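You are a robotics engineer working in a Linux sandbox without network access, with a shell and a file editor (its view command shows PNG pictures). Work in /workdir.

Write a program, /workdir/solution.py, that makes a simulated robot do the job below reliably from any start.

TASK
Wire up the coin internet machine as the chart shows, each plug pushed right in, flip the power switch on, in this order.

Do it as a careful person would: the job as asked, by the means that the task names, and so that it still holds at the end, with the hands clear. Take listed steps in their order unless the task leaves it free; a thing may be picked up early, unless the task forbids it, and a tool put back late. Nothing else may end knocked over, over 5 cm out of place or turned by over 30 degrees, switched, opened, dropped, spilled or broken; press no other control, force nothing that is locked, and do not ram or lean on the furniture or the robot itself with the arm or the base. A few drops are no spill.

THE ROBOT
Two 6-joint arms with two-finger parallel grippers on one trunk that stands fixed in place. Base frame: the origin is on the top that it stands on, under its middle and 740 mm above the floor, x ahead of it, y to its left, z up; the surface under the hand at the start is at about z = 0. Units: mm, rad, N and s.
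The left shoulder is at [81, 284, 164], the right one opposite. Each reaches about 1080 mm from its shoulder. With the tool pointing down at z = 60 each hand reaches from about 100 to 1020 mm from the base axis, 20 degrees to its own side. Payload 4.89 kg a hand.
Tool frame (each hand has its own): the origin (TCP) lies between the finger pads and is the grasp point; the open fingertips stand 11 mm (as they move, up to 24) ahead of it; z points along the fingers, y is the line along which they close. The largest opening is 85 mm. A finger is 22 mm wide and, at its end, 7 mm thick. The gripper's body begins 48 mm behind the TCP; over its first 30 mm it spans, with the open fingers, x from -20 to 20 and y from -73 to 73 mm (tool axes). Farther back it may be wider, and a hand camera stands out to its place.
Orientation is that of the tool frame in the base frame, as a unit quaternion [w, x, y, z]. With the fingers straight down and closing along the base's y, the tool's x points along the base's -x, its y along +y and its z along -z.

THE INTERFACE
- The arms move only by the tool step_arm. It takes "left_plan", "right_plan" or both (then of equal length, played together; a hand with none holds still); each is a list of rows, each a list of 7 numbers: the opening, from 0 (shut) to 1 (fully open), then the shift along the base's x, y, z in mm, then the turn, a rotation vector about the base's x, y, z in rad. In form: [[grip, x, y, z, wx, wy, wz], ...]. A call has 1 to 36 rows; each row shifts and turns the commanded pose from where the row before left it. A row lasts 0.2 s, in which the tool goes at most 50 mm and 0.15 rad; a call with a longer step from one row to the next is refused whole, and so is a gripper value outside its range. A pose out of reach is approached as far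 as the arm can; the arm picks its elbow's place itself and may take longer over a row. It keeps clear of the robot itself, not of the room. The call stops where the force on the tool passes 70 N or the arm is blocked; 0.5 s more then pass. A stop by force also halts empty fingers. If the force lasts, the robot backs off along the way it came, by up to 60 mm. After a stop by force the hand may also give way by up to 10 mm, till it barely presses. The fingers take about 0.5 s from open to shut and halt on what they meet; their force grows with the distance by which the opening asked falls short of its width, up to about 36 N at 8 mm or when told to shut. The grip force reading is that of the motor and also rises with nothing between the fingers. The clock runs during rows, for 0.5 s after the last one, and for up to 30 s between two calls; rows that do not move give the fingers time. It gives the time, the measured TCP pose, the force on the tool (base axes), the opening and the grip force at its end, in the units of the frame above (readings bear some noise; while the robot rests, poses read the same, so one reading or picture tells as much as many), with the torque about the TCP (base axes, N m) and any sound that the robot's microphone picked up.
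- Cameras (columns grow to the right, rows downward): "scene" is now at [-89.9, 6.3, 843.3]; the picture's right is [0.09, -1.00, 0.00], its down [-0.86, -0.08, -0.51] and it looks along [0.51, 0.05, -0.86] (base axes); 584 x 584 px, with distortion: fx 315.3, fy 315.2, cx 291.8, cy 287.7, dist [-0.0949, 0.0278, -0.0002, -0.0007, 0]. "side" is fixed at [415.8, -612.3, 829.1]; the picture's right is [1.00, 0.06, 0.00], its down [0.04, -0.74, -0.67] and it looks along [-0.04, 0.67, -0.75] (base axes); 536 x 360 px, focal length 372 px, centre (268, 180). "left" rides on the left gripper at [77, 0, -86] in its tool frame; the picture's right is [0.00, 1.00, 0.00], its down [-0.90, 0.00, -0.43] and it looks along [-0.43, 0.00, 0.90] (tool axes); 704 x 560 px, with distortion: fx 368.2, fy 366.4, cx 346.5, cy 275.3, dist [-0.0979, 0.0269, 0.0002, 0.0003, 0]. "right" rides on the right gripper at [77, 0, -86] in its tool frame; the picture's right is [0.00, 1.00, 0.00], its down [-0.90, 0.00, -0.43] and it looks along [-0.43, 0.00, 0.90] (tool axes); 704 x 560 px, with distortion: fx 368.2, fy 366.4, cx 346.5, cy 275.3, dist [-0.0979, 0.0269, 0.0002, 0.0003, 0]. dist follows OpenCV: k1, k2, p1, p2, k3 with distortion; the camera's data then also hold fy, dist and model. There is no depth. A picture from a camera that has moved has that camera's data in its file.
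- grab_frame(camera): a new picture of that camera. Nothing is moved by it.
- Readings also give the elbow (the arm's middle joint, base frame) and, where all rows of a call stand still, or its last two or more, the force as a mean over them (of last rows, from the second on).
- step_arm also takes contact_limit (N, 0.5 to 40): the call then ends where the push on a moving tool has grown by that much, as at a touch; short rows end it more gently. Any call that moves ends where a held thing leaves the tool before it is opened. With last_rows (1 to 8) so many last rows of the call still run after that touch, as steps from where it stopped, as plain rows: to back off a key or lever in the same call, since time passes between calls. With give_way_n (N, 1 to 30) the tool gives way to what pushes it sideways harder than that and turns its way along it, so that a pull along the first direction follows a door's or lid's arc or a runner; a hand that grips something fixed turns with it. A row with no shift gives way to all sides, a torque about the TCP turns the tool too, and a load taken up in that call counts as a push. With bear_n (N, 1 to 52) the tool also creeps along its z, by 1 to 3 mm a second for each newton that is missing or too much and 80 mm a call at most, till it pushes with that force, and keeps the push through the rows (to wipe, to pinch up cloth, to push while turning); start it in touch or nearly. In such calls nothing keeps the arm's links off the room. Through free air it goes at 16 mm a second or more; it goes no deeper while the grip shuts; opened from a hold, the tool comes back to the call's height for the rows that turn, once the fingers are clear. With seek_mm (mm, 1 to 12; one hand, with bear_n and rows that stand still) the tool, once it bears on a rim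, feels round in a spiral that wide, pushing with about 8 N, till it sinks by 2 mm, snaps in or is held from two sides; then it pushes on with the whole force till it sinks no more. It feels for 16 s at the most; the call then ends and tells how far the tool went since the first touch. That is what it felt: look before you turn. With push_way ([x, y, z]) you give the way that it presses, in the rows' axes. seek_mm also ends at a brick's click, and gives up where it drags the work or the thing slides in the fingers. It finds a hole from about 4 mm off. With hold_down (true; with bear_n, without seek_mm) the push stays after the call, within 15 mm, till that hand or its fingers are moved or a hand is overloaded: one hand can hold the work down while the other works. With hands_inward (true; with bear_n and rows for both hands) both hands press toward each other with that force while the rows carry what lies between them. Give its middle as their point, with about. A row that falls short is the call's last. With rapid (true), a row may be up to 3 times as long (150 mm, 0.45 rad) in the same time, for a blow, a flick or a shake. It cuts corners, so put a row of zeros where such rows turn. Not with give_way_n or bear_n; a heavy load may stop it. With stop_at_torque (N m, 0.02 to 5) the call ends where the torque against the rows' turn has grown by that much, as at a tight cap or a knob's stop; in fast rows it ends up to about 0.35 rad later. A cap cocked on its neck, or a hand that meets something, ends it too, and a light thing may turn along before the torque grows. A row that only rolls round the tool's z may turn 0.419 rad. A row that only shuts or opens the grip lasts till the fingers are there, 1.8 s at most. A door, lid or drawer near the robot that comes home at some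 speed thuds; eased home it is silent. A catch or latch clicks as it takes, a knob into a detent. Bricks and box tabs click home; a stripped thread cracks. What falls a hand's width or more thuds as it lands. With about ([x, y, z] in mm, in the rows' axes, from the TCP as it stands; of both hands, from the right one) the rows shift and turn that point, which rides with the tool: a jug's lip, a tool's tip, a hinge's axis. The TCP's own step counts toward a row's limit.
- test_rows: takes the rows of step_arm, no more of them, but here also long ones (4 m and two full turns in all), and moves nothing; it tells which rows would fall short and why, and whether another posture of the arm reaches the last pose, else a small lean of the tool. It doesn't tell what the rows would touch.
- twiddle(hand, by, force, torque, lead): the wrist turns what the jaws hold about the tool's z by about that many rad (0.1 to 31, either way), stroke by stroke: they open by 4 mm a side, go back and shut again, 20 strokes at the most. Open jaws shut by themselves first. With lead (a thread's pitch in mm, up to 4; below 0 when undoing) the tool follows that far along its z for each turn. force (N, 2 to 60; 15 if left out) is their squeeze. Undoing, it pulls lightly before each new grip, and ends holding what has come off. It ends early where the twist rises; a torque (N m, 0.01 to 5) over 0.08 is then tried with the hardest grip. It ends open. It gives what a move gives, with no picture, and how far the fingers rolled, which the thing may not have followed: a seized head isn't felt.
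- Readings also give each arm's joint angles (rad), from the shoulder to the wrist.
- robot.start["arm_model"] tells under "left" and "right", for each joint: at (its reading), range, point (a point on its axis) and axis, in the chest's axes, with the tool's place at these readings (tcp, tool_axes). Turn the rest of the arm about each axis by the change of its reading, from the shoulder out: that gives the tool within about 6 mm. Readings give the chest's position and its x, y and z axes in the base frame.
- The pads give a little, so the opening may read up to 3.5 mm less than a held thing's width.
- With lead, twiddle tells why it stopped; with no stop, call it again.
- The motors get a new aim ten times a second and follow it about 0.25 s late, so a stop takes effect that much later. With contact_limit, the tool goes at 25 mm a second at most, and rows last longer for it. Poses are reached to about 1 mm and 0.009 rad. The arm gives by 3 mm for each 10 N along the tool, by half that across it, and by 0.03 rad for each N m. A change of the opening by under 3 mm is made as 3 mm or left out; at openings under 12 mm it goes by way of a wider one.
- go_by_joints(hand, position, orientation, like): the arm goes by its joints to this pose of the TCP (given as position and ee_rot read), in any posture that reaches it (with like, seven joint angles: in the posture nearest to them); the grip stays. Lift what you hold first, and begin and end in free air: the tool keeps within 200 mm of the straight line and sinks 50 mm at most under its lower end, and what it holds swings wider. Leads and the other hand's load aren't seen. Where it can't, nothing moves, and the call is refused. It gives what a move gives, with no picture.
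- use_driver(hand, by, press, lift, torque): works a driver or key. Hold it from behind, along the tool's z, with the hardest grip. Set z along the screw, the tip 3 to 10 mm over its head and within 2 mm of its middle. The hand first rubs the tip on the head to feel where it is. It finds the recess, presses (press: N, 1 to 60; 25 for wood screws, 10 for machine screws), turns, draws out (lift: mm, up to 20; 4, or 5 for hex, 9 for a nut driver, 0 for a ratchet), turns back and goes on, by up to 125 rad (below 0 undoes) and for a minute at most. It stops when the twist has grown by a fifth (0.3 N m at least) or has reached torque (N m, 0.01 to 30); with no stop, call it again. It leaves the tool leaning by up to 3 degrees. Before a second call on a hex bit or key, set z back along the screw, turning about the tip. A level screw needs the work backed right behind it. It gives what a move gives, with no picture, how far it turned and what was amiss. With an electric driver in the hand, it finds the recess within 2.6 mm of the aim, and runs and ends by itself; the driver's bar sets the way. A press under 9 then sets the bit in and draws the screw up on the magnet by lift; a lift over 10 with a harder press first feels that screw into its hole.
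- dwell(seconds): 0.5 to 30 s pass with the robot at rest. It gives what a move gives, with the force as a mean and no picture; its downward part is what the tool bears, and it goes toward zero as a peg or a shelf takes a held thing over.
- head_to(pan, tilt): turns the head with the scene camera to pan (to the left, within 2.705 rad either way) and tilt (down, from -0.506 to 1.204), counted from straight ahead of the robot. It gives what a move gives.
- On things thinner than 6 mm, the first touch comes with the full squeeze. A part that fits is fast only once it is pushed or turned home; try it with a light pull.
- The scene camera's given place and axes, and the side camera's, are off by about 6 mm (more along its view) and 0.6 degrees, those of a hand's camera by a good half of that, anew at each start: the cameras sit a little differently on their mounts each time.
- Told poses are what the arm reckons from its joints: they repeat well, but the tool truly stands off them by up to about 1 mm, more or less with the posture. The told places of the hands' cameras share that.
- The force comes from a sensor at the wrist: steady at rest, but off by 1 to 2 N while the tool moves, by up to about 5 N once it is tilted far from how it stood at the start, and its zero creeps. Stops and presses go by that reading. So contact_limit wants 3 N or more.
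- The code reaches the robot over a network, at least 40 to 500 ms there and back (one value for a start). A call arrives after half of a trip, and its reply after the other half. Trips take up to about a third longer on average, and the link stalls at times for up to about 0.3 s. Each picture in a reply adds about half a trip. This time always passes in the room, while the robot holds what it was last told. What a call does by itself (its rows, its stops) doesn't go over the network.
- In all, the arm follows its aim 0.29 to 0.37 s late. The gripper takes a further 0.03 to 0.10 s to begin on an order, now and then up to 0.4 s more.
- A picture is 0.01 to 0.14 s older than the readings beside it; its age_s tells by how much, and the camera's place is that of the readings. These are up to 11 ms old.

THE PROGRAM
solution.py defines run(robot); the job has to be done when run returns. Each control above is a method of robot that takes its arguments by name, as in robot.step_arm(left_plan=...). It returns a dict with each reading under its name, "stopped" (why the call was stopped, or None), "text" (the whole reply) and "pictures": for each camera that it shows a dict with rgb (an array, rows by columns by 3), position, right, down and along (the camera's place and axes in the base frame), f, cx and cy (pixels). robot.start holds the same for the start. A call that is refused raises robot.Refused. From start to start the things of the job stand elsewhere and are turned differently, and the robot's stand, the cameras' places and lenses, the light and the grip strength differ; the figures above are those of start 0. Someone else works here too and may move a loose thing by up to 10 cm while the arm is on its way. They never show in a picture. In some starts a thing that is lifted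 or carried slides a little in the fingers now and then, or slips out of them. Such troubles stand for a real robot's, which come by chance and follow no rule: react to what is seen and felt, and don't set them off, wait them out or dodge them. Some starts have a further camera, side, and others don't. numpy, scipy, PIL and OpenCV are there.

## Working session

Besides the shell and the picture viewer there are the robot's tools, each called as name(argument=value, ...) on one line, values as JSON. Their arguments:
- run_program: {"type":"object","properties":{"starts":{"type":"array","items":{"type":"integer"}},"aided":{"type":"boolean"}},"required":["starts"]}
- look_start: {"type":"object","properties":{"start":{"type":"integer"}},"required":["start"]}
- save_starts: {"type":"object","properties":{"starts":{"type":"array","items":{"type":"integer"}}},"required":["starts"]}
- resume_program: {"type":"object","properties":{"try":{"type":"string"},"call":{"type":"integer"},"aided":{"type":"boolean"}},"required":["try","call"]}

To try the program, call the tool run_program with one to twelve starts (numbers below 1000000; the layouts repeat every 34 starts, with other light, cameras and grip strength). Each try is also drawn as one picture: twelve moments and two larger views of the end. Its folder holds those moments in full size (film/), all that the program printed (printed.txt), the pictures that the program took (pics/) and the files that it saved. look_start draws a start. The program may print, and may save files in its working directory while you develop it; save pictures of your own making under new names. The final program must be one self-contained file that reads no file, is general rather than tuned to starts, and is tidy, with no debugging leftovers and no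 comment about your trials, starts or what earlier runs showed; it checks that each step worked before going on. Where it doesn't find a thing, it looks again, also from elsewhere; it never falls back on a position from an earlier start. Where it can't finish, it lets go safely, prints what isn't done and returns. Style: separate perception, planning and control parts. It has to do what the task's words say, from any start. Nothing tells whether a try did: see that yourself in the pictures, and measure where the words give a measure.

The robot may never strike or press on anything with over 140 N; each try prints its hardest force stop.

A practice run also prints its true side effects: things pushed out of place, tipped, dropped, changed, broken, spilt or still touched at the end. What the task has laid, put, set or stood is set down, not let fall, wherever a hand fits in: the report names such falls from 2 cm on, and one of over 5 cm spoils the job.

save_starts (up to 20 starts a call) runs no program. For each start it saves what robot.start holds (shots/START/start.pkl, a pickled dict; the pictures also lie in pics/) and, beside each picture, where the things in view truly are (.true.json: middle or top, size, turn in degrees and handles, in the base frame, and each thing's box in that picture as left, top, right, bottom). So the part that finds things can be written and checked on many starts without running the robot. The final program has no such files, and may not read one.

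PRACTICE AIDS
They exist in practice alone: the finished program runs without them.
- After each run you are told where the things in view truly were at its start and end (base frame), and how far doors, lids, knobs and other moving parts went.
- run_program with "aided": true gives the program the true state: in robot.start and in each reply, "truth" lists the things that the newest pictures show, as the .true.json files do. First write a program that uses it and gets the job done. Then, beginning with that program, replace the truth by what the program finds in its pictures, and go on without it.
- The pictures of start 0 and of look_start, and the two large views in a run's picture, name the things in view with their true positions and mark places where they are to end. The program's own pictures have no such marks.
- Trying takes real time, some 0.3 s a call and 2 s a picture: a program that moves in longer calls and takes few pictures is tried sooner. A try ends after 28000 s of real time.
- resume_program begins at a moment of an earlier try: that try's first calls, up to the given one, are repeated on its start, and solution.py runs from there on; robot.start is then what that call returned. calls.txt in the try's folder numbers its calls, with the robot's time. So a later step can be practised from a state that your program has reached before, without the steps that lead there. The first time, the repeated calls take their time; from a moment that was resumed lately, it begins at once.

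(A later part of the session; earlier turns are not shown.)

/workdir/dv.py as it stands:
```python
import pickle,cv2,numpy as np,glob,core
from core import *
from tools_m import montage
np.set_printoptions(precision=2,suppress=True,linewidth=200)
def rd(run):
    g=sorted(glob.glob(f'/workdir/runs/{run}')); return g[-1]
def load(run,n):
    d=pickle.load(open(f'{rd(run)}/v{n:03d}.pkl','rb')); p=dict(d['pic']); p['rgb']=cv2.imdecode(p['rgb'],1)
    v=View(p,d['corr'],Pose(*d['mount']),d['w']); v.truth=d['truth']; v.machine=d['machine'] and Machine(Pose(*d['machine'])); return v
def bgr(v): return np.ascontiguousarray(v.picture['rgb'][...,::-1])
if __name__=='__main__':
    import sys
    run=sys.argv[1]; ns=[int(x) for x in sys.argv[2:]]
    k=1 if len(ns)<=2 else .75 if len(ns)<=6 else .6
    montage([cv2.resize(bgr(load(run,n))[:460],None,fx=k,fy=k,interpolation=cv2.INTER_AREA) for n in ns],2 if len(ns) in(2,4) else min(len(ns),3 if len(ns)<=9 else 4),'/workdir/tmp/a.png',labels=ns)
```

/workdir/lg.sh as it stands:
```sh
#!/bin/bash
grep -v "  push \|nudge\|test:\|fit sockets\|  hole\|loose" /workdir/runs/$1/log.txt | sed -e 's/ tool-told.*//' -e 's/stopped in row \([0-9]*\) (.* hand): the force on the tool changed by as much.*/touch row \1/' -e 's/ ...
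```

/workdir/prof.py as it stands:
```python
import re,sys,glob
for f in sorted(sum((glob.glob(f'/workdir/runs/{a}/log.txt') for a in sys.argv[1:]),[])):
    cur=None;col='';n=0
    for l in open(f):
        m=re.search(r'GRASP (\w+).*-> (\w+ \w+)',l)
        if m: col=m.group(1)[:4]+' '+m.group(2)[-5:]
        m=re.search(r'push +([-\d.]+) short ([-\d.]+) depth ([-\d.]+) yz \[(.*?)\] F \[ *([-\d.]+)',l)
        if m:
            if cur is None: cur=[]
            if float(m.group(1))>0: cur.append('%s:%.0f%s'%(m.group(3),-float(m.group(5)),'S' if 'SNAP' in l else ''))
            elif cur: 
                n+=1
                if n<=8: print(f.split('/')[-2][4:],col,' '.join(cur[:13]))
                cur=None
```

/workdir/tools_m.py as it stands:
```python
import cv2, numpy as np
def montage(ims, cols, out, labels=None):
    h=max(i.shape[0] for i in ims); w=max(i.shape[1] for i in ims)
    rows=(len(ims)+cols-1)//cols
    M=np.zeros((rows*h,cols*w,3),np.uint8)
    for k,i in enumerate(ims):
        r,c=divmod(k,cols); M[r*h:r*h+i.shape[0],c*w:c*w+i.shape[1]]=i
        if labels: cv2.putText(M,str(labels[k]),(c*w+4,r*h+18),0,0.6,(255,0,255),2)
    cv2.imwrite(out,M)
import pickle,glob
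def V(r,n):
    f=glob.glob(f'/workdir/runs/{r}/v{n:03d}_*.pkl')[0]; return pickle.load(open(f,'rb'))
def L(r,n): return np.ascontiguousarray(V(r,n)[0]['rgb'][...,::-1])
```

View /workdir/runs/010_start0/film.png

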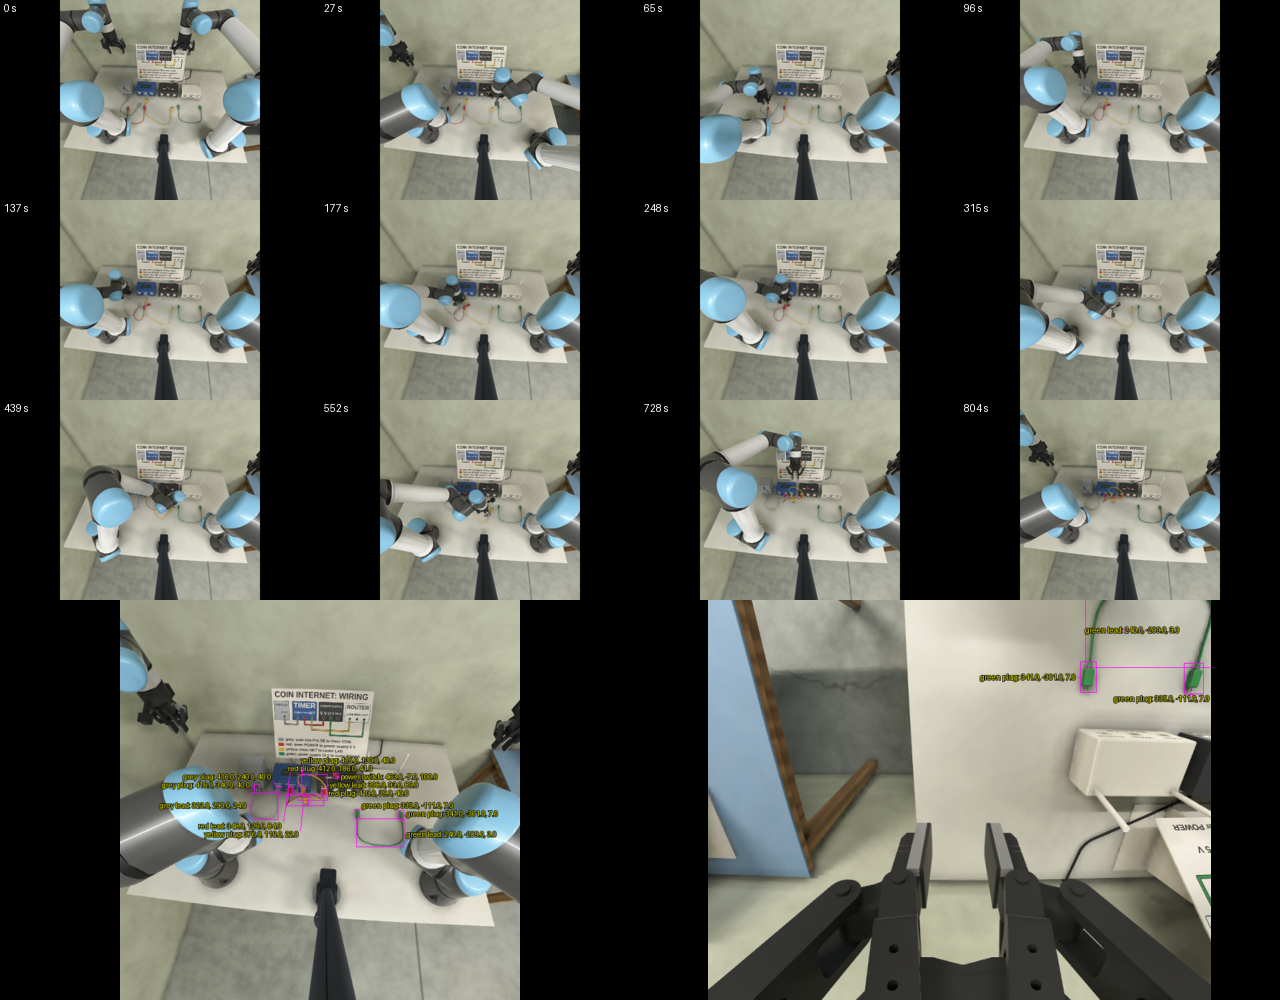

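```bash
cd /workdir && sed -i 's/"time_s","left_"/"time_s","stops so far","left_"/; s/(.time_s.,.left_.,/("time_s","stops so far","left_",/' devwrap.py && grep -n "startswith" devwrap.py; sed -i 's/| sed -e/| grep -v "step: [a-z_]* stops so far: [0-9]*, the hardest at [0-9]* N$" | sed -e/' lg.sh; ./lg.sh 010_start0 400 | awk '$1>40 && $1<400' | grep "view\|passed" | cut -c1-330 | awk '{printf "%s ; ", $0} END{print ""}' | sed 's/ w [0-9.]*//g; s/  */ /g' | cut -c1-3000; sed -n 196,203p runs/010_start0/calls.txt | cut -c1-400
```

```text
25:                ex=[l for l in o['text'].split('\n') if l and not l.startswith(("time_s","stops so far","left_",'right_','chest','head','left j','right j'))]
 43.5 c27 view 7 left [317.2 59.2 199.7] ; 46.3 c30 view 8 left [357.2 90.7 110.2] ; 49.4 c33 view 9 left [357.1 19.6 109.9] ; 54.9 c36 view 10 left [400.5 289.6 320.6] ; 58.0 c39 view 11 left [354. 321.5 234.9] ; 64.5 c52 view 12 left [302. 324. 94.9] ; 70.6 c56 view 13 left [291.6 322. 27.7] ; 96.3 c62 view 14 left [453.6 346.9 234.8] ; 102.3 c69 view 15 left [372.6 352.2 95.2] ; 108.3 c73 view 16 left [381.1 350.1 27.4] ; 114.6 c75 view 17 left [380. 340.1 60.1] ; 144.1 c95 view 18 left [396.1 228.8 234.2] ; 148.4 c98 view 19 left [308. 234.4 95.4] ; 151.9 c101 view 20 left [369.9 248.2 235.2] ; 156.1 c104 view 21 left [308.4 233.6 94.4] ; 159.5 c107 view 22 left [410.3 203.5 234.7] ; 163.3 c110 view 23 left [325.7 228.7 96. ] ; 169.5 c114 view 24 left [327.3 229.1 25.7] ; 182.8 c120 view 25 left [435.2 204.3 235.7] ; 186.7 c123 view 26 left [333.9 230.2 95.2] ; 192.8 c127 view 27 left [346.9 229.8 27.3] ; 199.1 c129 view 28 left [379.2 240.1 60.4] ; 234.7 c152 view 29 left [400.6 112.4 319.8] ; 237.8 c155 view 30 left [439.2 176.1 235. ] ; 241.5 c158 view 31 left [370. 176.3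 95.4] ; 247.6 c162 view 32 left [371.2 176.4 25.9] ; 262.9 c168 view 33 left [370.2 182.5 234.6] ; 267.0 c171 view 34 left [283.1 166.3 95.7] ; 273.1 c175 view 35 left [294.9 164.9 27.9] ; 281.4 c177 view 36 left [383.1 184.7 60.9] ; 308.7 c195 view 37 left [375.6 107.4 234.6] ; 312.7 c198 view 38 left [292.6 106.6 95.2] ; 319.7 c201 step: left_ stops so far: 1, the hardest at 148 N | stopped in row 2 (left hand): the force on the tool passed its limit at 148 N (the readings are from after the stop); the commanded pose is now the measured one ; 319.7 c202 view 39 left [303.8 109.1 35.4] ; 328.6 c204 view 40 left [372.7 40.3 69.1] ; 367.1 c228 view 41 right [400.8 -15.4 320.6] ; 376.1 c233 view 42 left [472.6 -11. 234.1] ; 398.7 c244 step: left_ stops so far: 2, the hardest at 148 N | stopped in row 5 (left hand): the force on the tool passed its limit at 79 N (the readings are from after the stop); the commanded pose is now the measured one ; 
196 310.3 s test_rows
197 312.7 s step_arm
198 313.0 s grab_frame
199 314.8 s step_arm
200 317.2 s step_arm
201 319.7 s step_arm
202 320.0 s grab_frame
203 328.6 s step_arm
```

```bash
cd /workdir && python dv.py 010_start0 11 14 18 19 25 30 33 37 38 39 41 42
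```

```text
(no output)
```

View /workdir/tmp/a.png

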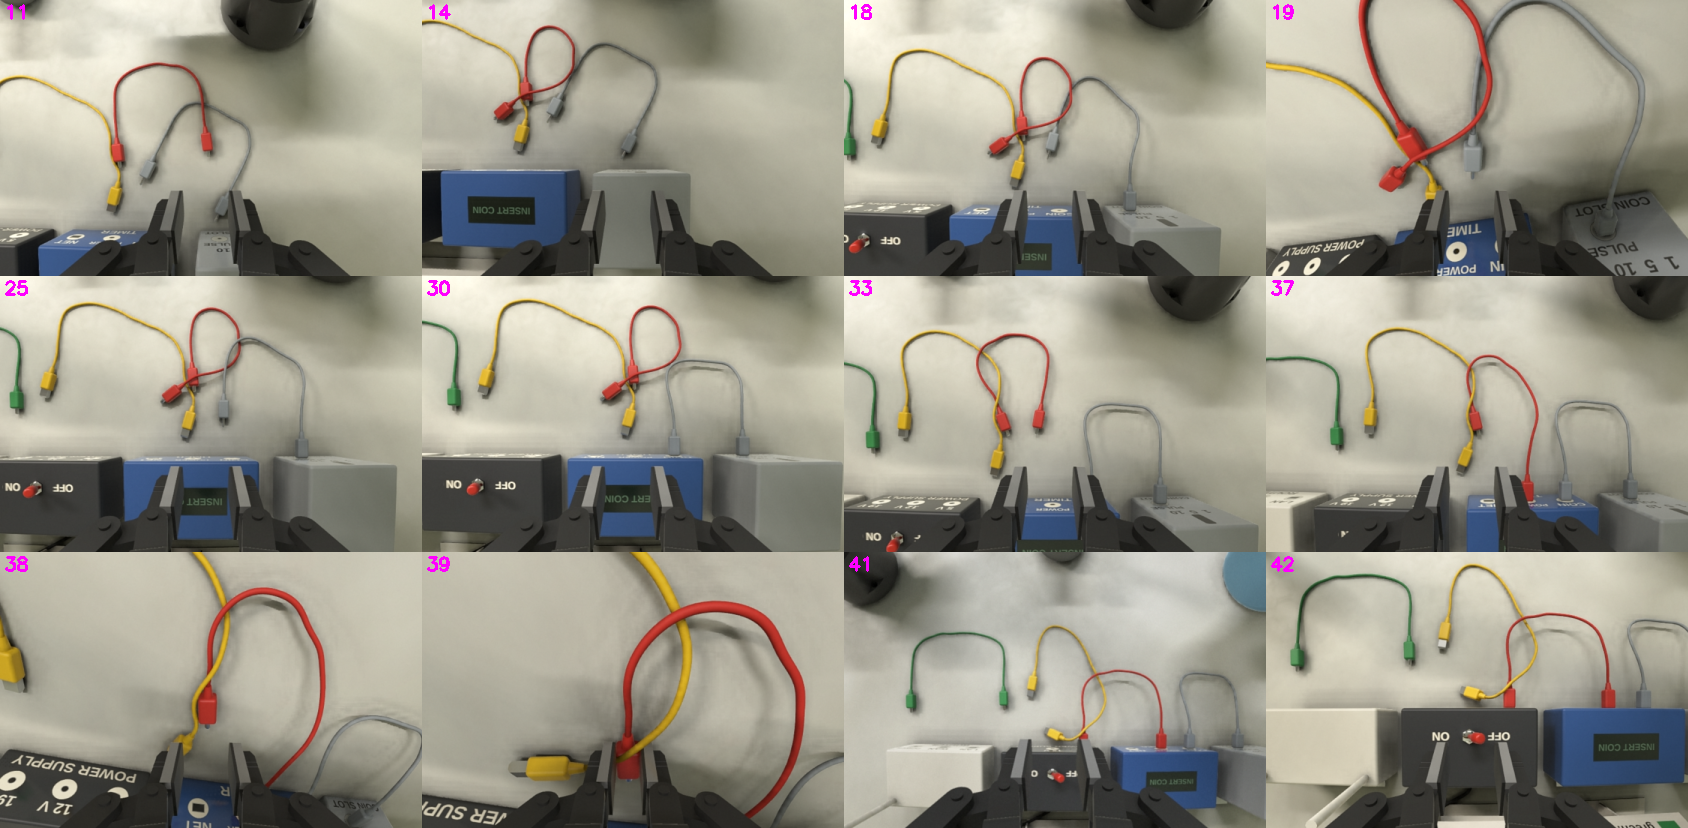

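```bash
cd /workdir && ./lg.sh 010_start14 170 | awk '$1>45' | grep -v "no grasp\|snap" | sed 's/ w [0-9.]*$//' | head -75
```

```text
  48.9 c41  view 12 left [304.5 273.   25.9]
  48.9 c41    held fit red d [-0.8 -0.9  0. ] q0.91 TRUE d[0. 1. 0.] h-0 tilt90 z[0.0, 14.0]
  48.9 c41    took red w 16.0 plug in tool [ 0.5 -0.9 18.6] F [ 0.3 -0.3  1.2] z 25.9
  66.9 c47  view 13 left [342.6 209.7 235.5]
  66.9 c48  GRASP grey [296.2 184.4] -8 -> timer COIN  left DIRECT lean 15 slide -2 gap 5.2 open 28.0  cost 0.8 TRUE d[0.7 1.  0. ] h-0 tilt90 z[0.0, 14.0]
  70.1 c50  view 14 left [276.8 186.5  95.1]
  75.4 c54  view 15 left [289.5 185.5  30.4]
  75.4 c54    held fit grey d [ 1.2 -0.8  0. ] q0.80 TRUE d[-0.7  0.9  0. ] h0 tilt88 z[0.0, 15.0]
  75.4 c54    took grey w 16.0 plug in tool [-2.9 -0.8 24.7] F [-0.7 -0.5  1.2] z 30.4
  83.3 c56  view 16 left [378.7 189.3  63. ]
  83.3 c56    held fit grey d [0.8 0.2 0. ] q0.70 TRUE d[-1.7  0.4  0.2] h-0 tilt88 z[32.0, 48.0]
 117.5 c82  view 17 left [374.3 334.9 234.6]
 117.5 c110 GRASP grey [309.6 332.4] 27 -> coin PULSE  left SHIFT lean 0 slide 0.0 gap 1.8 open 28.0  cost 6.0 spot [363.9 328.4] TRUE d[1.3 1.3 0. ] h-1 tilt90 z[0.0, 14
 125.9 c112 view 18 left [309.6 332.8  95.1]
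 131.2 c116 view 19 left [310.9 333.2  25.7]
 131.2 c116   held fit grey d [-0.3 -0.9  0. ] q0.76 TRUE d[ 1.5  0.7 -0. ] h0 tilt90 z[0.0, 14.0]
 131.2 c116   took grey w 16.0 plug in tool [ 0.6 -0.9 18.6] F [-0.4  0.2  0.2] z 25.7
 144.6 c122 view 20 left [432.7 328.2 234.7]
 144.6 c128 GRASP grey [364.8 327.2] 8 -> coin PULSE  left DIRECT lean 10 slide -2 gap 1.8 open 28.0  cost 0.5 TRUE d[0.4 1.5 0. ] h-1 tilt90 z[0.0, 14.0]
 148.7 c130 view 21 left [350.5 325.8  95.5]
 153.9 c134 view 22 left [359.6 326.4  28.4]
 153.9 c134   held fit grey d [-0.4 -0.6  0. ] q0.74 TRUE d[-0.1  0.2 -0. ] h-0 tilt90 z[0.0, 14.0]
 153.9 c134   took grey w 16.0 plug in tool [-1.8 -0.6 21.8] F [-0.5  0.2  0.4] z 28.4
 160.4 c136 view 23 left [381.9 289.6  60.3]
 160.4 c136   held fit grey d [ 1.4  0.  -0. ] q0.66 TRUE d[-1.2 -0.   0.2] h-0 tilt90 z[32.0, 46.0]
 188.3 c157 view 24 left [402.8  61.  319.9]
 191.0 c160 view 25 left [362.   75.7 234.9]
 191.0 c161 GRASP yellow [294.9  75.5] 8 -> timer NET ASIDE left SHIFT lean 0 slide -8.0 gap 1.8 open 28.0  cost 7.0 spot [334.6  58.3] TRUE d[0.7 1.3 0. ] h-1 tilt90 z[0
 194.1 c163 view 26 left [287.2  74.   95.2]
 199.3 c167 view 27 left [288.   73.7  25.1]
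 199.3 c167   held fit yellow d [-1.1 -0.9  0. ] q0.88 TRUE d[ 0.8  1.2 -0. ] h0 tilt90 z[0.0, 14.0]
 199.3 c167   took yellow w 16.0 plug in tool [-7.1 -0.9 17.9] F [0.4 0.1 0.5] z 25.1
 212.6 c173 view 28 left [466.6 136.1 255.7]
 212.6 c174 GRASP red [413.  109.9] -100 -> supply 5 V  left DRAG lean 0 slide 0 gap -1.5 open 22.0  cost 16.2 site [  -5.4 -104.2] spot [364.4 108.4] TRUE d[-1.  -0.2  5
 221.4 c177    step: left_ touch row 7
 227.3 c181 PRINT Trying again: the fingers do not close on the red cord alone.
 230.8 c184 view 29 left [456.4 129.1 235.5]
 230.8 c185 GRASP red [413.  109.7] -100 -> supply 5 V  left DRAG lean 0 slide 0 gap -1.5 open 22.0  cost 20.7 site [  -6.  -103.8] spot [364.4 118.4] TRUE d[-1.3 -0.2  5
 239.6 c188    step: left_ touch row 7
 245.4 c192 PRINT Trying again: the fingers do not close on the red cord alone.
 248.8 c195 view 30 left [477.4 116.1 255.3]
 248.8 c196 GRASP red [412.8 109.8] -99 -> supply 5 V  left DRAG lean 0 slide 0 gap -1.5 open 22.0  cost 25.1 site [  -7.6 -102.2] spot [364.4 118.4] TRUE d[-1.2 -0.   5.
 257.6 c199    step: left_ touch row 7
 263.5 c203 PRINT Trying again: the fingers do not close on the red cord alone.
 267.0 c206 view 31 left [464.9 136.9 256. ]
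 267.0 c207 GRASP red [413.  109.4] -100 -> supply 5 V  left DRAG lean 0 slide 0 gap -1.5 open 22.0  cost 29.6 site [  -6.1 -102.2] spot [364.4 108.4] TRUE d[-1.6 -0.3  5
 275.9 c210    step: left_ touch row 7
 281.8 c214 PRINT Trying again: the fingers do not close on the red cord alone.
 285.3 c217 view 32 left [456.1 129.2 235.6]
 285.3 c218 GRASP red [413.2 109.6] -101 -> supply 5 V  left DRAG lean 0 slide 0 gap -1.5 open 22.0  cost 34.3 site [ -16.6 -103.9] spot [364.4 128.4] TRUE d[-1.3 -0.5  5
 294.2 c221    step: left_ touch row 7
 296.7 c223   took red w 6.5 plug in tool [-39.   97.9  18. ] F [-0.2  0.4  0.6] z 25.7
 305.2 c224    step: left_ touch row 18
 310.5 c229 view 33 left [407.2 148.3 234.8]
 313.1 c232 view 34 left [418.1  22.  235.5]
 313.1 c233 GRASP yellow [375.1   1.5] -15 -> timer NET ASIDE left SHIFT lean 0 slide 0.0 gap 1.8 open 28.0  cost 6.0 spot [274.8 -31.8] TRUE d[-0.8  0.7  0. ] h-0 tilt90
 316.1 c235 view 35 left [375.1   1.7  95.1]
 321.6 c239 view 36 left [375.8   1.2  25.7]
 321.6 c239   held fit yellow d [-0.7 -0.9  0. ] q0.92 TRUE d[-0.2  1.4 -0. ] h-0 tilt90 z[0.0, 14.0]
 321.6 c239   took yellow w 16.0 plug in tool [ 1.2 -0.9 18.6] F [-0.2  0.   0.7] z 25.7
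 342.8 c245 view 37 left [457.3 130.4 235.2]
 342.8 c318 GRASP red [414.2 109.3] -99 -> timer POWER  left DRAG lean 15 slide 0 gap -1.5 open 22.0 flip cost 18.3 site [-39.2 -81.1] spot [364.4 113.4] TRUE d[-1.7 -0.5
 366.8 c321    step: left_ touch row 7
 369.3 c323   took red w 3.2 plug in tool [ 9.5 89.3 23.7] F [0.  0.  0.3] z 27.6
 371.2 c324    step: left_ touch row 3
 374.3 c326 PRINT Trying again: the lead is held back.
 378.9 c329 view 38 left [477.5 114.  254.5]
 378.9 c474 GRASP red [416.1 109.6] -95 -> timer POWER  left DRAG lean 0 slide 0 gap -1.5 open 22.0 flip cost 22.0 site [-36.8 -82.9] spot [364.4 113.4] TRUE d[-1.4 -0.2 
 414.7 c477    step: left_ touch row 7
 417.3 c479   took red w 2.9 plug in tool [16.9 88.7 18.6] F [-0.2  0.   0.5] z 25.7
 419.1 c480    step: left_ touch row 3
 422.3 c482 PRINT Trying again: the lead is held back.
 426.9 c485 view 39 left [467.4 136.  255.4]
 477.5 c724 view 40 right [422.4  45.6 234.3]
 477.5 c725 GRASP red [355.1  44.5] -8 -> supply 5 V  right DIRECT lean 15 slide -2 gap 1.8 open 28.0  cost 0.0 TRUE d[-0.3  1.5  0. ] h-0 tilt90 z[0.0, 14.0]
```

```bash
cd /workdir && python dv.py 010_start14 11 13 17 24 25 28 33 37 40; ./lg.sh 010_start14 200 | grep GRASP | head -1
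```

```text
  40.4 c35  GRASP red [304.6 273.5] -0 -> timer POWER ASIDE left SHIFT lean 0 slide 0.0 gap 1.8 open 28.0  cost 6.0 spot [364.4 123.4] TRUE d[-0.6  0.5  0. ] h-1 tilt90 z[0.0, 14.0]
```

View /workdir/tmp/a.png

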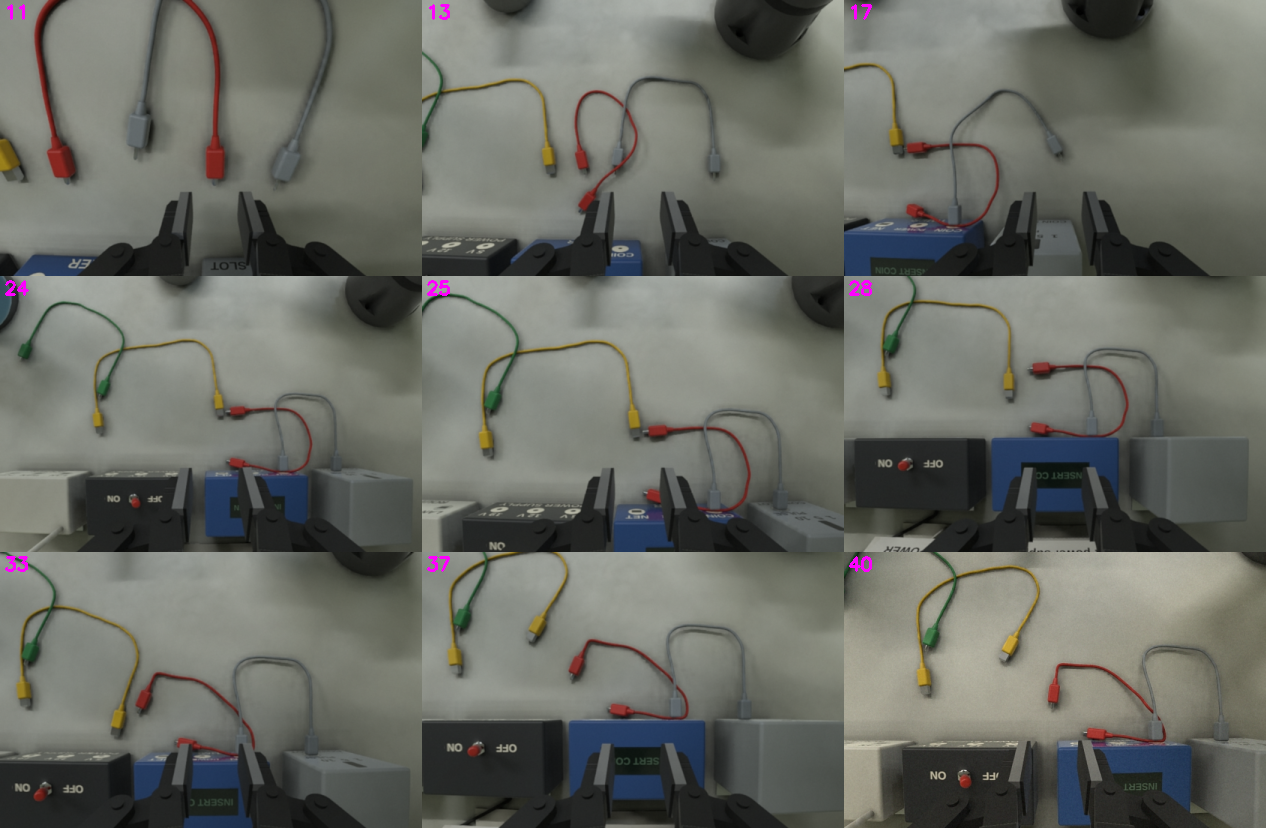

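```bash
cd /workdir && for s in 4 27 28 2 9 21 12; do echo "== $s"; ./lg.sh 010_start$s 165 | grep -v snap | sed 's/ w [0-9.]*$//' | grep -B7 "PRINT Trying" | grep -v "^--" | cut -c8- | head -34; done
```

```text
== 4
c67  view 14 left [444.8 325.4 235.2]
c68  GRASP grey [378.4 321.2] -4 -> coin PULSE  left DIRECT lean 15 slide -2 gap 1.8 open 28.0  cost 0.0 TRUE d[1.6 0.1 0. ] h-0 tilt90 z[0.0, 14.0]
c70  view 15 left [358.8 322.7  94.9]
c74  view 16 left [370.1 321.4  28.1]
c74    held fit grey d [0.4 1.4 0. ] q0.76 TRUE d[ 0.8 -1.   0. ] h-0 tilt90 z[0.0, 14.0]
c74    took grey w 16.0 plug in tool [-3.5  1.4 22.8] F [-2.   0.5  1.9] z 28.1
c75     step: left_ left hand out of reach, approached as far as the arm can: row 2 (row 2: the arm would meet the robot's body; short by 3.0 mm and 0.0 rad)
c78  PRINT Trying again: the lead is held back.
== 27
c78  view 17 left [326.9 327.3 235.4]
c121 GRASP grey [265.2 326.4] 45 -> coin PULSE  left SHIFT lean -15 slide -1.875 gap 1.8 open 28.0  cost 6.8 spot [363.3 320.3] TRUE d[ 0.4 -0.2  0. ] h0 tilt
c123 view 18 left [276.7 337.6  94.6]
c127 view 19 left [269.1 329.   27.7]
c127   held fit grey d [0.3 0.4 0. ] q0.77 TRUE d[ 0.1  1.4 -0. ] h1 tilt90 z[0.0, 14.0]
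c127   took grey w 16.0 plug in tool [-1.3  0.4 21.4] F [ 0.3 -0.4  0.8] z 27.7
c128    step: left_ touch row 13
c132 PRINT Trying again: the lead is held back.
c135 view 20 left [308.2 346.5 234.7]
c178 GRASP grey [267.1 326.4] 47 -> coin PULSE  left SHIFT lean -15 slide -1.875 gap 1.8 open 28.0  cost 11.2 spot [363.2 340.3] TRUE d[1.2 0.4 0. ] h1 tilt90
c180 view 21 left [278.4 338.1  94.9]
c184 view 22 left [270.5 329.3  28.4]
c184   held fit grey d [0.5 0.4 0. ] q0.77 TRUE d[-0.2  0.6  0. ] h1 tilt90 z[0.0, 14.0]
c184   took grey w 16.0 plug in tool [-2.2  0.4 21.7] F [0.5 0.2 1. ] z 28.4
c185    step: left_ touch row 14
c189 PRINT Trying again: the lead is held back.
== 28
c204 GRASP yellow [297.3  76.4] -16 -> timer NET  left SHIFT lean 0 slide 8.0 gap 1.8 open 28.0  cost 7.0 spot [334.9  78.8] TRUE d[-0.   1.1  0. ] h-0 tilt89
c206 view 38 left [305.2  74.1  95.9]
c210 view 39 left [305.9  74.3  25.8]
c210   held fit yellow d [-0.6 -0.5  0. ] q0.94 TRUE d[ 0.   1.2 -0. ] h-0 tilt90 z[0.0, 14.0]
c210   took yellow w 16.0 plug in tool [ 8.7 -0.5 18.8] F [-0.3 -0.3  0.6] z 25.8
c211    step: left_ touch row 10
c212    step: left_ touch row 3
c214 PRINT Trying again: the lead is held back.
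== 2
c41    held fit red d [-0.4 -0.4  0. ] q0.92 TRUE d[-0.3  0.2  0. ] h0 tilt90 z[0.0, 14.0]
c41    took red w 16.0 plug in tool [ 0.5 -0.4 18.9] F [ 0.3 -0.5  0.5] z 25.7
c47  view 13 left [360.6 332.8 234.4]
c50  view 14 left [444.3 309.8 235. ]
c51  GRASP red [375.  309.1] 7 -> timer POWER ASIDE left SHIFT lean 0 slide 0.0 gap 1.8 open 28.0  cost 6.0 spot [324.4  34. ] TRUE d[0.1 0.8 0. ] h-0 tilt90 
c53  view 15 left [375.  308.5  95.4]
c55     step: left_ touch row 2
c57  PRINT Trying again: the fingers meet something beside the plug.
c60  view 16 left [418.2 328.8 235. ]
c61  GRASP red [375.8 309.1] 7 -> timer POWER ASIDE left SHIFT lean 0 slide 0.0 gap 1.8 open 28.0  cost 10.5 spot [324.4  34. ] TRUE d[-0.7  1.   0. ] h-0 til
c63  view 17 left [375.7 309.5  94.7]
c65     step: left_ touch row 3
c67  PRINT Trying again: the fingers meet something beside the plug.
== 9
c114 view 19 left [300.7 296.6  95. ]
c118 view 20 left [304.8 298.1  30.1]
c118   held fit grey d [-0.4  0.1  0. ] q0.67 TRUE d[1.6 0.1 0. ] h-0 tilt90 z[0.0, 14.0]
c118   took grey w 16.0 plug in tool [-7.4  0.1 23.7] F [0.4 0.2 0.6] z 30.1
c120 view 21 left [327.8 240.5  62.8]
c120   held fit grey d [2.3 0.  0. ] q0.72 TRUE d[-1.5 -0.5  0.4] h-0 tilt90 z[33.0, 47.0]
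c122    step: left_ touch row 3
c124 PRINT Trying again: the grey plug has slid in the fingers.
== 21
c166 view 29 left [326.4 153.4  95.5]
c170 view 30 left [335.4 143.6  28.1]
c170   held fit red d [0.2 1.2 0. ] q0.86 TRUE d[-0.2 -0.1  2. ] h-0 tilt83 z[-1.0, 18.0]
c170   took red w 15.9 plug in tool [-2.7  1.2 22.8] F [-0.2 -0.2  1.7] z 28.1
c172 view 31 left [382.2 135.7  60.8]
c172   held fit red d [-0.3  0.1 -0. ] q0.87 TRUE d[-0.4 -0.9  2.1] h0 tilt83 z[32.0, 51.0]
c193    step: left_ touch row 3
c195 PRINT Trying again: the red plug does not go into timer POWER.
== 12
c227 view 31 right [348.7  -0.8  28.3]
c227   held fit red d [0.1 0.4 0. ] q0.92 TRUE d[ 1.3 -0.4 -0. ] h-0 tilt90 z[0.0, 14.0]
c227   took red w 16.0 plug in tool [-2.4  0.4 22.8] F [-0.4  0.2  0.5] z 28.3
c229 view 32 right [381.5 -10.   61.3]
c229   held fit red d [ 0.1 -0.   0. ] q0.92 TRUE d[ 1.6 -0.1 -0.2] h0 tilt90 z[33.0, 47.0]
c248 view 33 right [400.5 -65.2 319.4]
c253 view 34 left [474.9  75.2 235.6]
c253 PRINT Trying again: no grasp reaches the yellow plug.
```

```bash
cd /workdir && cat > mv.py <<'E'
from dv import *
import sys
items=[a.split(':') for a in sys.argv[1:]]
ims=[];lab=[]
for r,ns in items:
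    for n in ns.split(','):
        ims.append(bgr(load(r,int(n)))[:460]); lab.append(r.split('start')[1]+':'+n)
k=1 if len(ims)<=2 else .75 if len(ims)<=4 else .6 if len(ims)<=9 else .5
montage([cv2.resize(i,None,fx=k,fy=k,interpolation=cv2.INTER_AREA) for i in ims],2 if len(ims) in(2,4) else min(len(ims),3 if len(ims)<=9 else 4),'/workdir/tmp/a.png',labels=lab)
E
python mv.py 010_start28:37,39,40 010_start2:10,13,15,18 010_start21:28,30 010_start12:34,35 010_start7:21; ./lg.sh 010_start7 175 | awk '$1>60 && $1<400' | grep "GRASP\|held fit\|PRINT\|pushed\|touch" | cut -c8-; python prof.py 010_start7 010_start21 | head -12; grep -h "gap \|repush" runs/010_start{7,10,21,28}/log.txt | grep -v GRASP | cut -c13- | tr '\n' ';'
```

```text
c48  GRASP grey [245.3 187.8] 21 -> timer COIN  left DIRECT lean 15 slide -2 gap 1.8 open 28.0  cost 0.0 TRUE d[0.  0.5 0. ] h-0 tilt90 z[0.0, 14.0]
c54    held fit grey d [ 0.4 -0.6  0. ] q0.76 TRUE d[-0.4  1.2 -0. ] h0 tilt90 z[0.0, 14.0]
c56    held fit grey d [ 0.8  0.2 -0. ] q0.75 TRUE d[-2.  -0.2 -0.7] h0 tilt90 z[32.0, 47.0]
c72    pushed True snap True
c162 GRASP grey [206.4 312.9] 75 -> coin PULSE  left SHIFT lean 30 slide 3.75 gap 1.8 open 28.0  cost 7.5 spot [294.5  69.4] TRUE d[1.1 0.2 0. ] h-0 tilt90 z[0.0, 14.0]
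c168   held fit grey d [-1.6 -0.4  0. ] q0.68 TRUE d[1.5 1.4 0. ] h-0 tilt90 z[0.0, 14.0]
c169    step: left_ touch row 22
c175 GRASP grey [297.3  81.8] -5 -> coin PULSE  left SHIFT lean 0 slide 0.0 gap 1.8 open 22.0  cost 6.6 spot [314.5  69.4] TRUE d[0.7 0.6 6. ] h-3 tilt96 z[1.0, 26.0]
c179    step: left_ touch row 7
c182   held fit grey d [ 0.  -0.5  0. ] q0.80 TRUE d[-3.   1.1  4. ] h0 tilt91 z[3.0, 19.0]
c189 GRASP grey [308.8  75.6] -3 -> coin PULSE  left DIRECT lean 15 slide -2 gap 5.2 open 28.0  cost 0.8 TRUE d[1.2 0.7 6. ] h-3 tilt95 z[2.0, 25.0]
c195   held fit grey d [ 0.3 -0.4  0. ] q0.81 TRUE d[-5.9  0.7  4. ] h-0 tilt92 z[3.0, 19.0]
c197   held fit grey d [0.1 0.1 0. ] q0.76 TRUE d[-6.6 -0.1  4.2] h-0 tilt92 z[36.0, 52.0]
c218   pushed False snap False
c223 PRINT Trying again: the grey plug does not go into coin PULSE.
c230 GRASP grey [239.1 108. ] -84 -> coin PULSE  left SHIFT lean 0 slide 15.0 gap 5.2 open 22.0  cost 9.3 spot [254.5  49.3] TRUE d[-2.   0.1  6. ] h-6 tilt63 z[-6.0, 3
c236   held fit grey d [-1.3 -0.2  0. ] q0.69 TRUE d[-3.  -0.9  8. ] h-2 tilt62 z[-4.0, 33.0]
c246 GRASP grey [292.1 103.3] -47 -> coin PULSE  left DIRECT lean 15 slide -7 gap 1.8 open 28.0  cost 0.6 TRUE d[-1.3  1.1  6. ] h47 tilt77 z[-2.0, 28.0]
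c250    step: left_ touch row 7
c253   held fit grey d [3.4 0.  0. ] q0.58 TRUE d[-7.3 -2.6  6. ] h93 tilt75 z[-2.0, 28.0]
c255   held fit grey d [ 0.1  0.1 -0. ] q0.64 TRUE d[-7.9 -2.5  5.8] h93 tilt75 z[32.0, 61.0]
c271   pushed True snap False
c280 GRASP red [262.3 120.7] 0 -> timer POWER  left DIRECT lean 15 slide -2 gap 5.2 open 28.0  cost 0.8 TRUE d[-0.3  0.3  0. ] h1 tilt90 z[0.0, 14.0]
c286   held fit red d [ 0.2 -0.4  0. ] q0.92 TRUE d[-0.8 -0.  -0. ] h0 tilt90 z[0.0, 14.0]
c288   held fit red d [ 0.   0.1 -0. ] q0.92 TRUE d[-1.   0.3  0.7] h-0 tilt90 z[32.0, 47.0]
start21 grey  COIN 0.8:-0 3.0:1 4.1:3 5.3:7 8.2:5 8.8:9 9.3:13 10.0:17 10.6:22 14.4:15S 15.1:19 15.2:27 15.1:33
start21 grey PULSE 0.7:0 1.6:4 3.7:4 4.8:7 7.6:5 8.1:8 9.1:14 9.8:18 12.1:17 14.1:18S 14.3:24 14.4:27 14.4:33
start21 red POWER 0.7:0 2.5:3 2.9:5 4.0:8 4.7:14 5.1:18 5.5:22 6.1:28 6.1:32 6.4:36 7.3:40 10.7:37 10.9:40
start21 red POWER 1.0:0 2.1:4 3.3:7 3.9:11 4.9:13 5.7:18 6.0:23 6.3:27 6.4:31 9.5:27S 9.8:33 10.6:37 12.8:38
start21 red ply 5 1.1:2 1.7:4 2.6:8 3.3:11 4.3:13 5.1:19 5.6:22 6.2:25 10.1:19S 10.2:25 10.2:31
start21 yell r NET 0.7:0 2.3:3 3.3:4 5.6:3 6.3:8 7.1:12 7.7:13 8.6:18 12.1:15S 12.6:19 12.4:26 12.4:29
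start21 yell r LAN 0.3:0 2.3:2 3.9:3 6.1:3 7.1:6 7.9:8 9.9:9 11.2:9 12.7:12S 12.7:17 12.6:23 12.7:29
start21 gree ly 12 0.7:-0 1.5:3 2.9:6 4.2:9 4.5:14 4.9:18 5.5:22 6.1:26 9.8:21S 9.9:28 9.9:34
start7 grey  COIN 0.8:-0 2.5:1 3.7:3 4.8:7 7.7:6 8.5:9 9.1:13 9.8:18 13.1:14S 14.5:14 14.4:18 14.5:26 14.5:32
start7 grey PULSE 1.7:0 4.1:0 5.5:0 5.7:6 5.7:14 5.6:20 5.7:27 5.8:30 5.7:36 5.7:42 5.8:48 6.4:51 7.7:52
start7 grey PULSE 0.8:0 2.9:0 4.9:0 7.1:0 8.9:0 11.1:0 11.4:5 11.5:10 11.4:16 14.0:15 14.1:24 14.0:28
start7 red POWER 0.6:3 2.0:4 3.3:6 4.5:9 5.2:12 6.1:16 9.2:11S 10.4:14 10.3:22 10.2:29
gap green -320.0 -1.0;gap yellow -210.0 -0.7;gap green -65.0 -1.1;gap red -10.0 -0.5;gap yellow 79.0 -0.5;gap red 134.0 -0.4;gap grey 189.0 -0.9;gap grey 289.0 None;gap grey 289.0 None;gap green -320.0 -0.6;gap yellow -210.0 -0.5;gap green -65.0 -0.8;gap red -10.0 -0.6;gap yellow 79.0 -0.7;gap red 134.0 -0.3;gap grey 189.0 -1.1;gap grey 289.0 -0.1;SUMMARY ['aside-shift-yellow', 'shift-grey', 'shift-grey', 'blocked', 'the grey plug does not go into coin PULSE.', 'shift-grey', 'nosnap', 'aside-shift-green', 'shift-green', 'repush coin PULSE', 'The machine is wired up and switched on.'] ['1/18N/-0.2,0.8', '1/16N/0.5,0.6', '1/21N/-0.1,-0.1', '1/10N/0.3,0.5', '1/18N/0.6,0.8', '1/20N/0.1,0.6', '1/16N/0.1,0.1', '1/15N/0.5,-0.8'];gap green -319.0 -1.1;gap yellow -209.0 -0.5;gap green -64.0 -0.8;gap red -9.0 -0.6;gap yellow 81.0 -0.6;gap red 136.0 -0.2;gap grey 191.0 -1.2;gap grey 291.0 -1.1;gap green -319.0 -0.7;gap yellow -209.0 -0.1;gap green -64.0 0.0;gap red -9.0 -0.2;gap yellow 81.0 0.1;gap red 136.0 -0.2;gap grey 191.0 -0.2;gap grey 291.0 -0.0;gap green -319.0 -1.2;gap yellow -209.0 -0.3;gap green -64.0 -1.0;gap red -9.0 -0.5;gap yellow 79.0 -0.2;gap red 134.0 0.0;gap grey 189.0 -0.8;gap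 grey 289.0 0.0;
```

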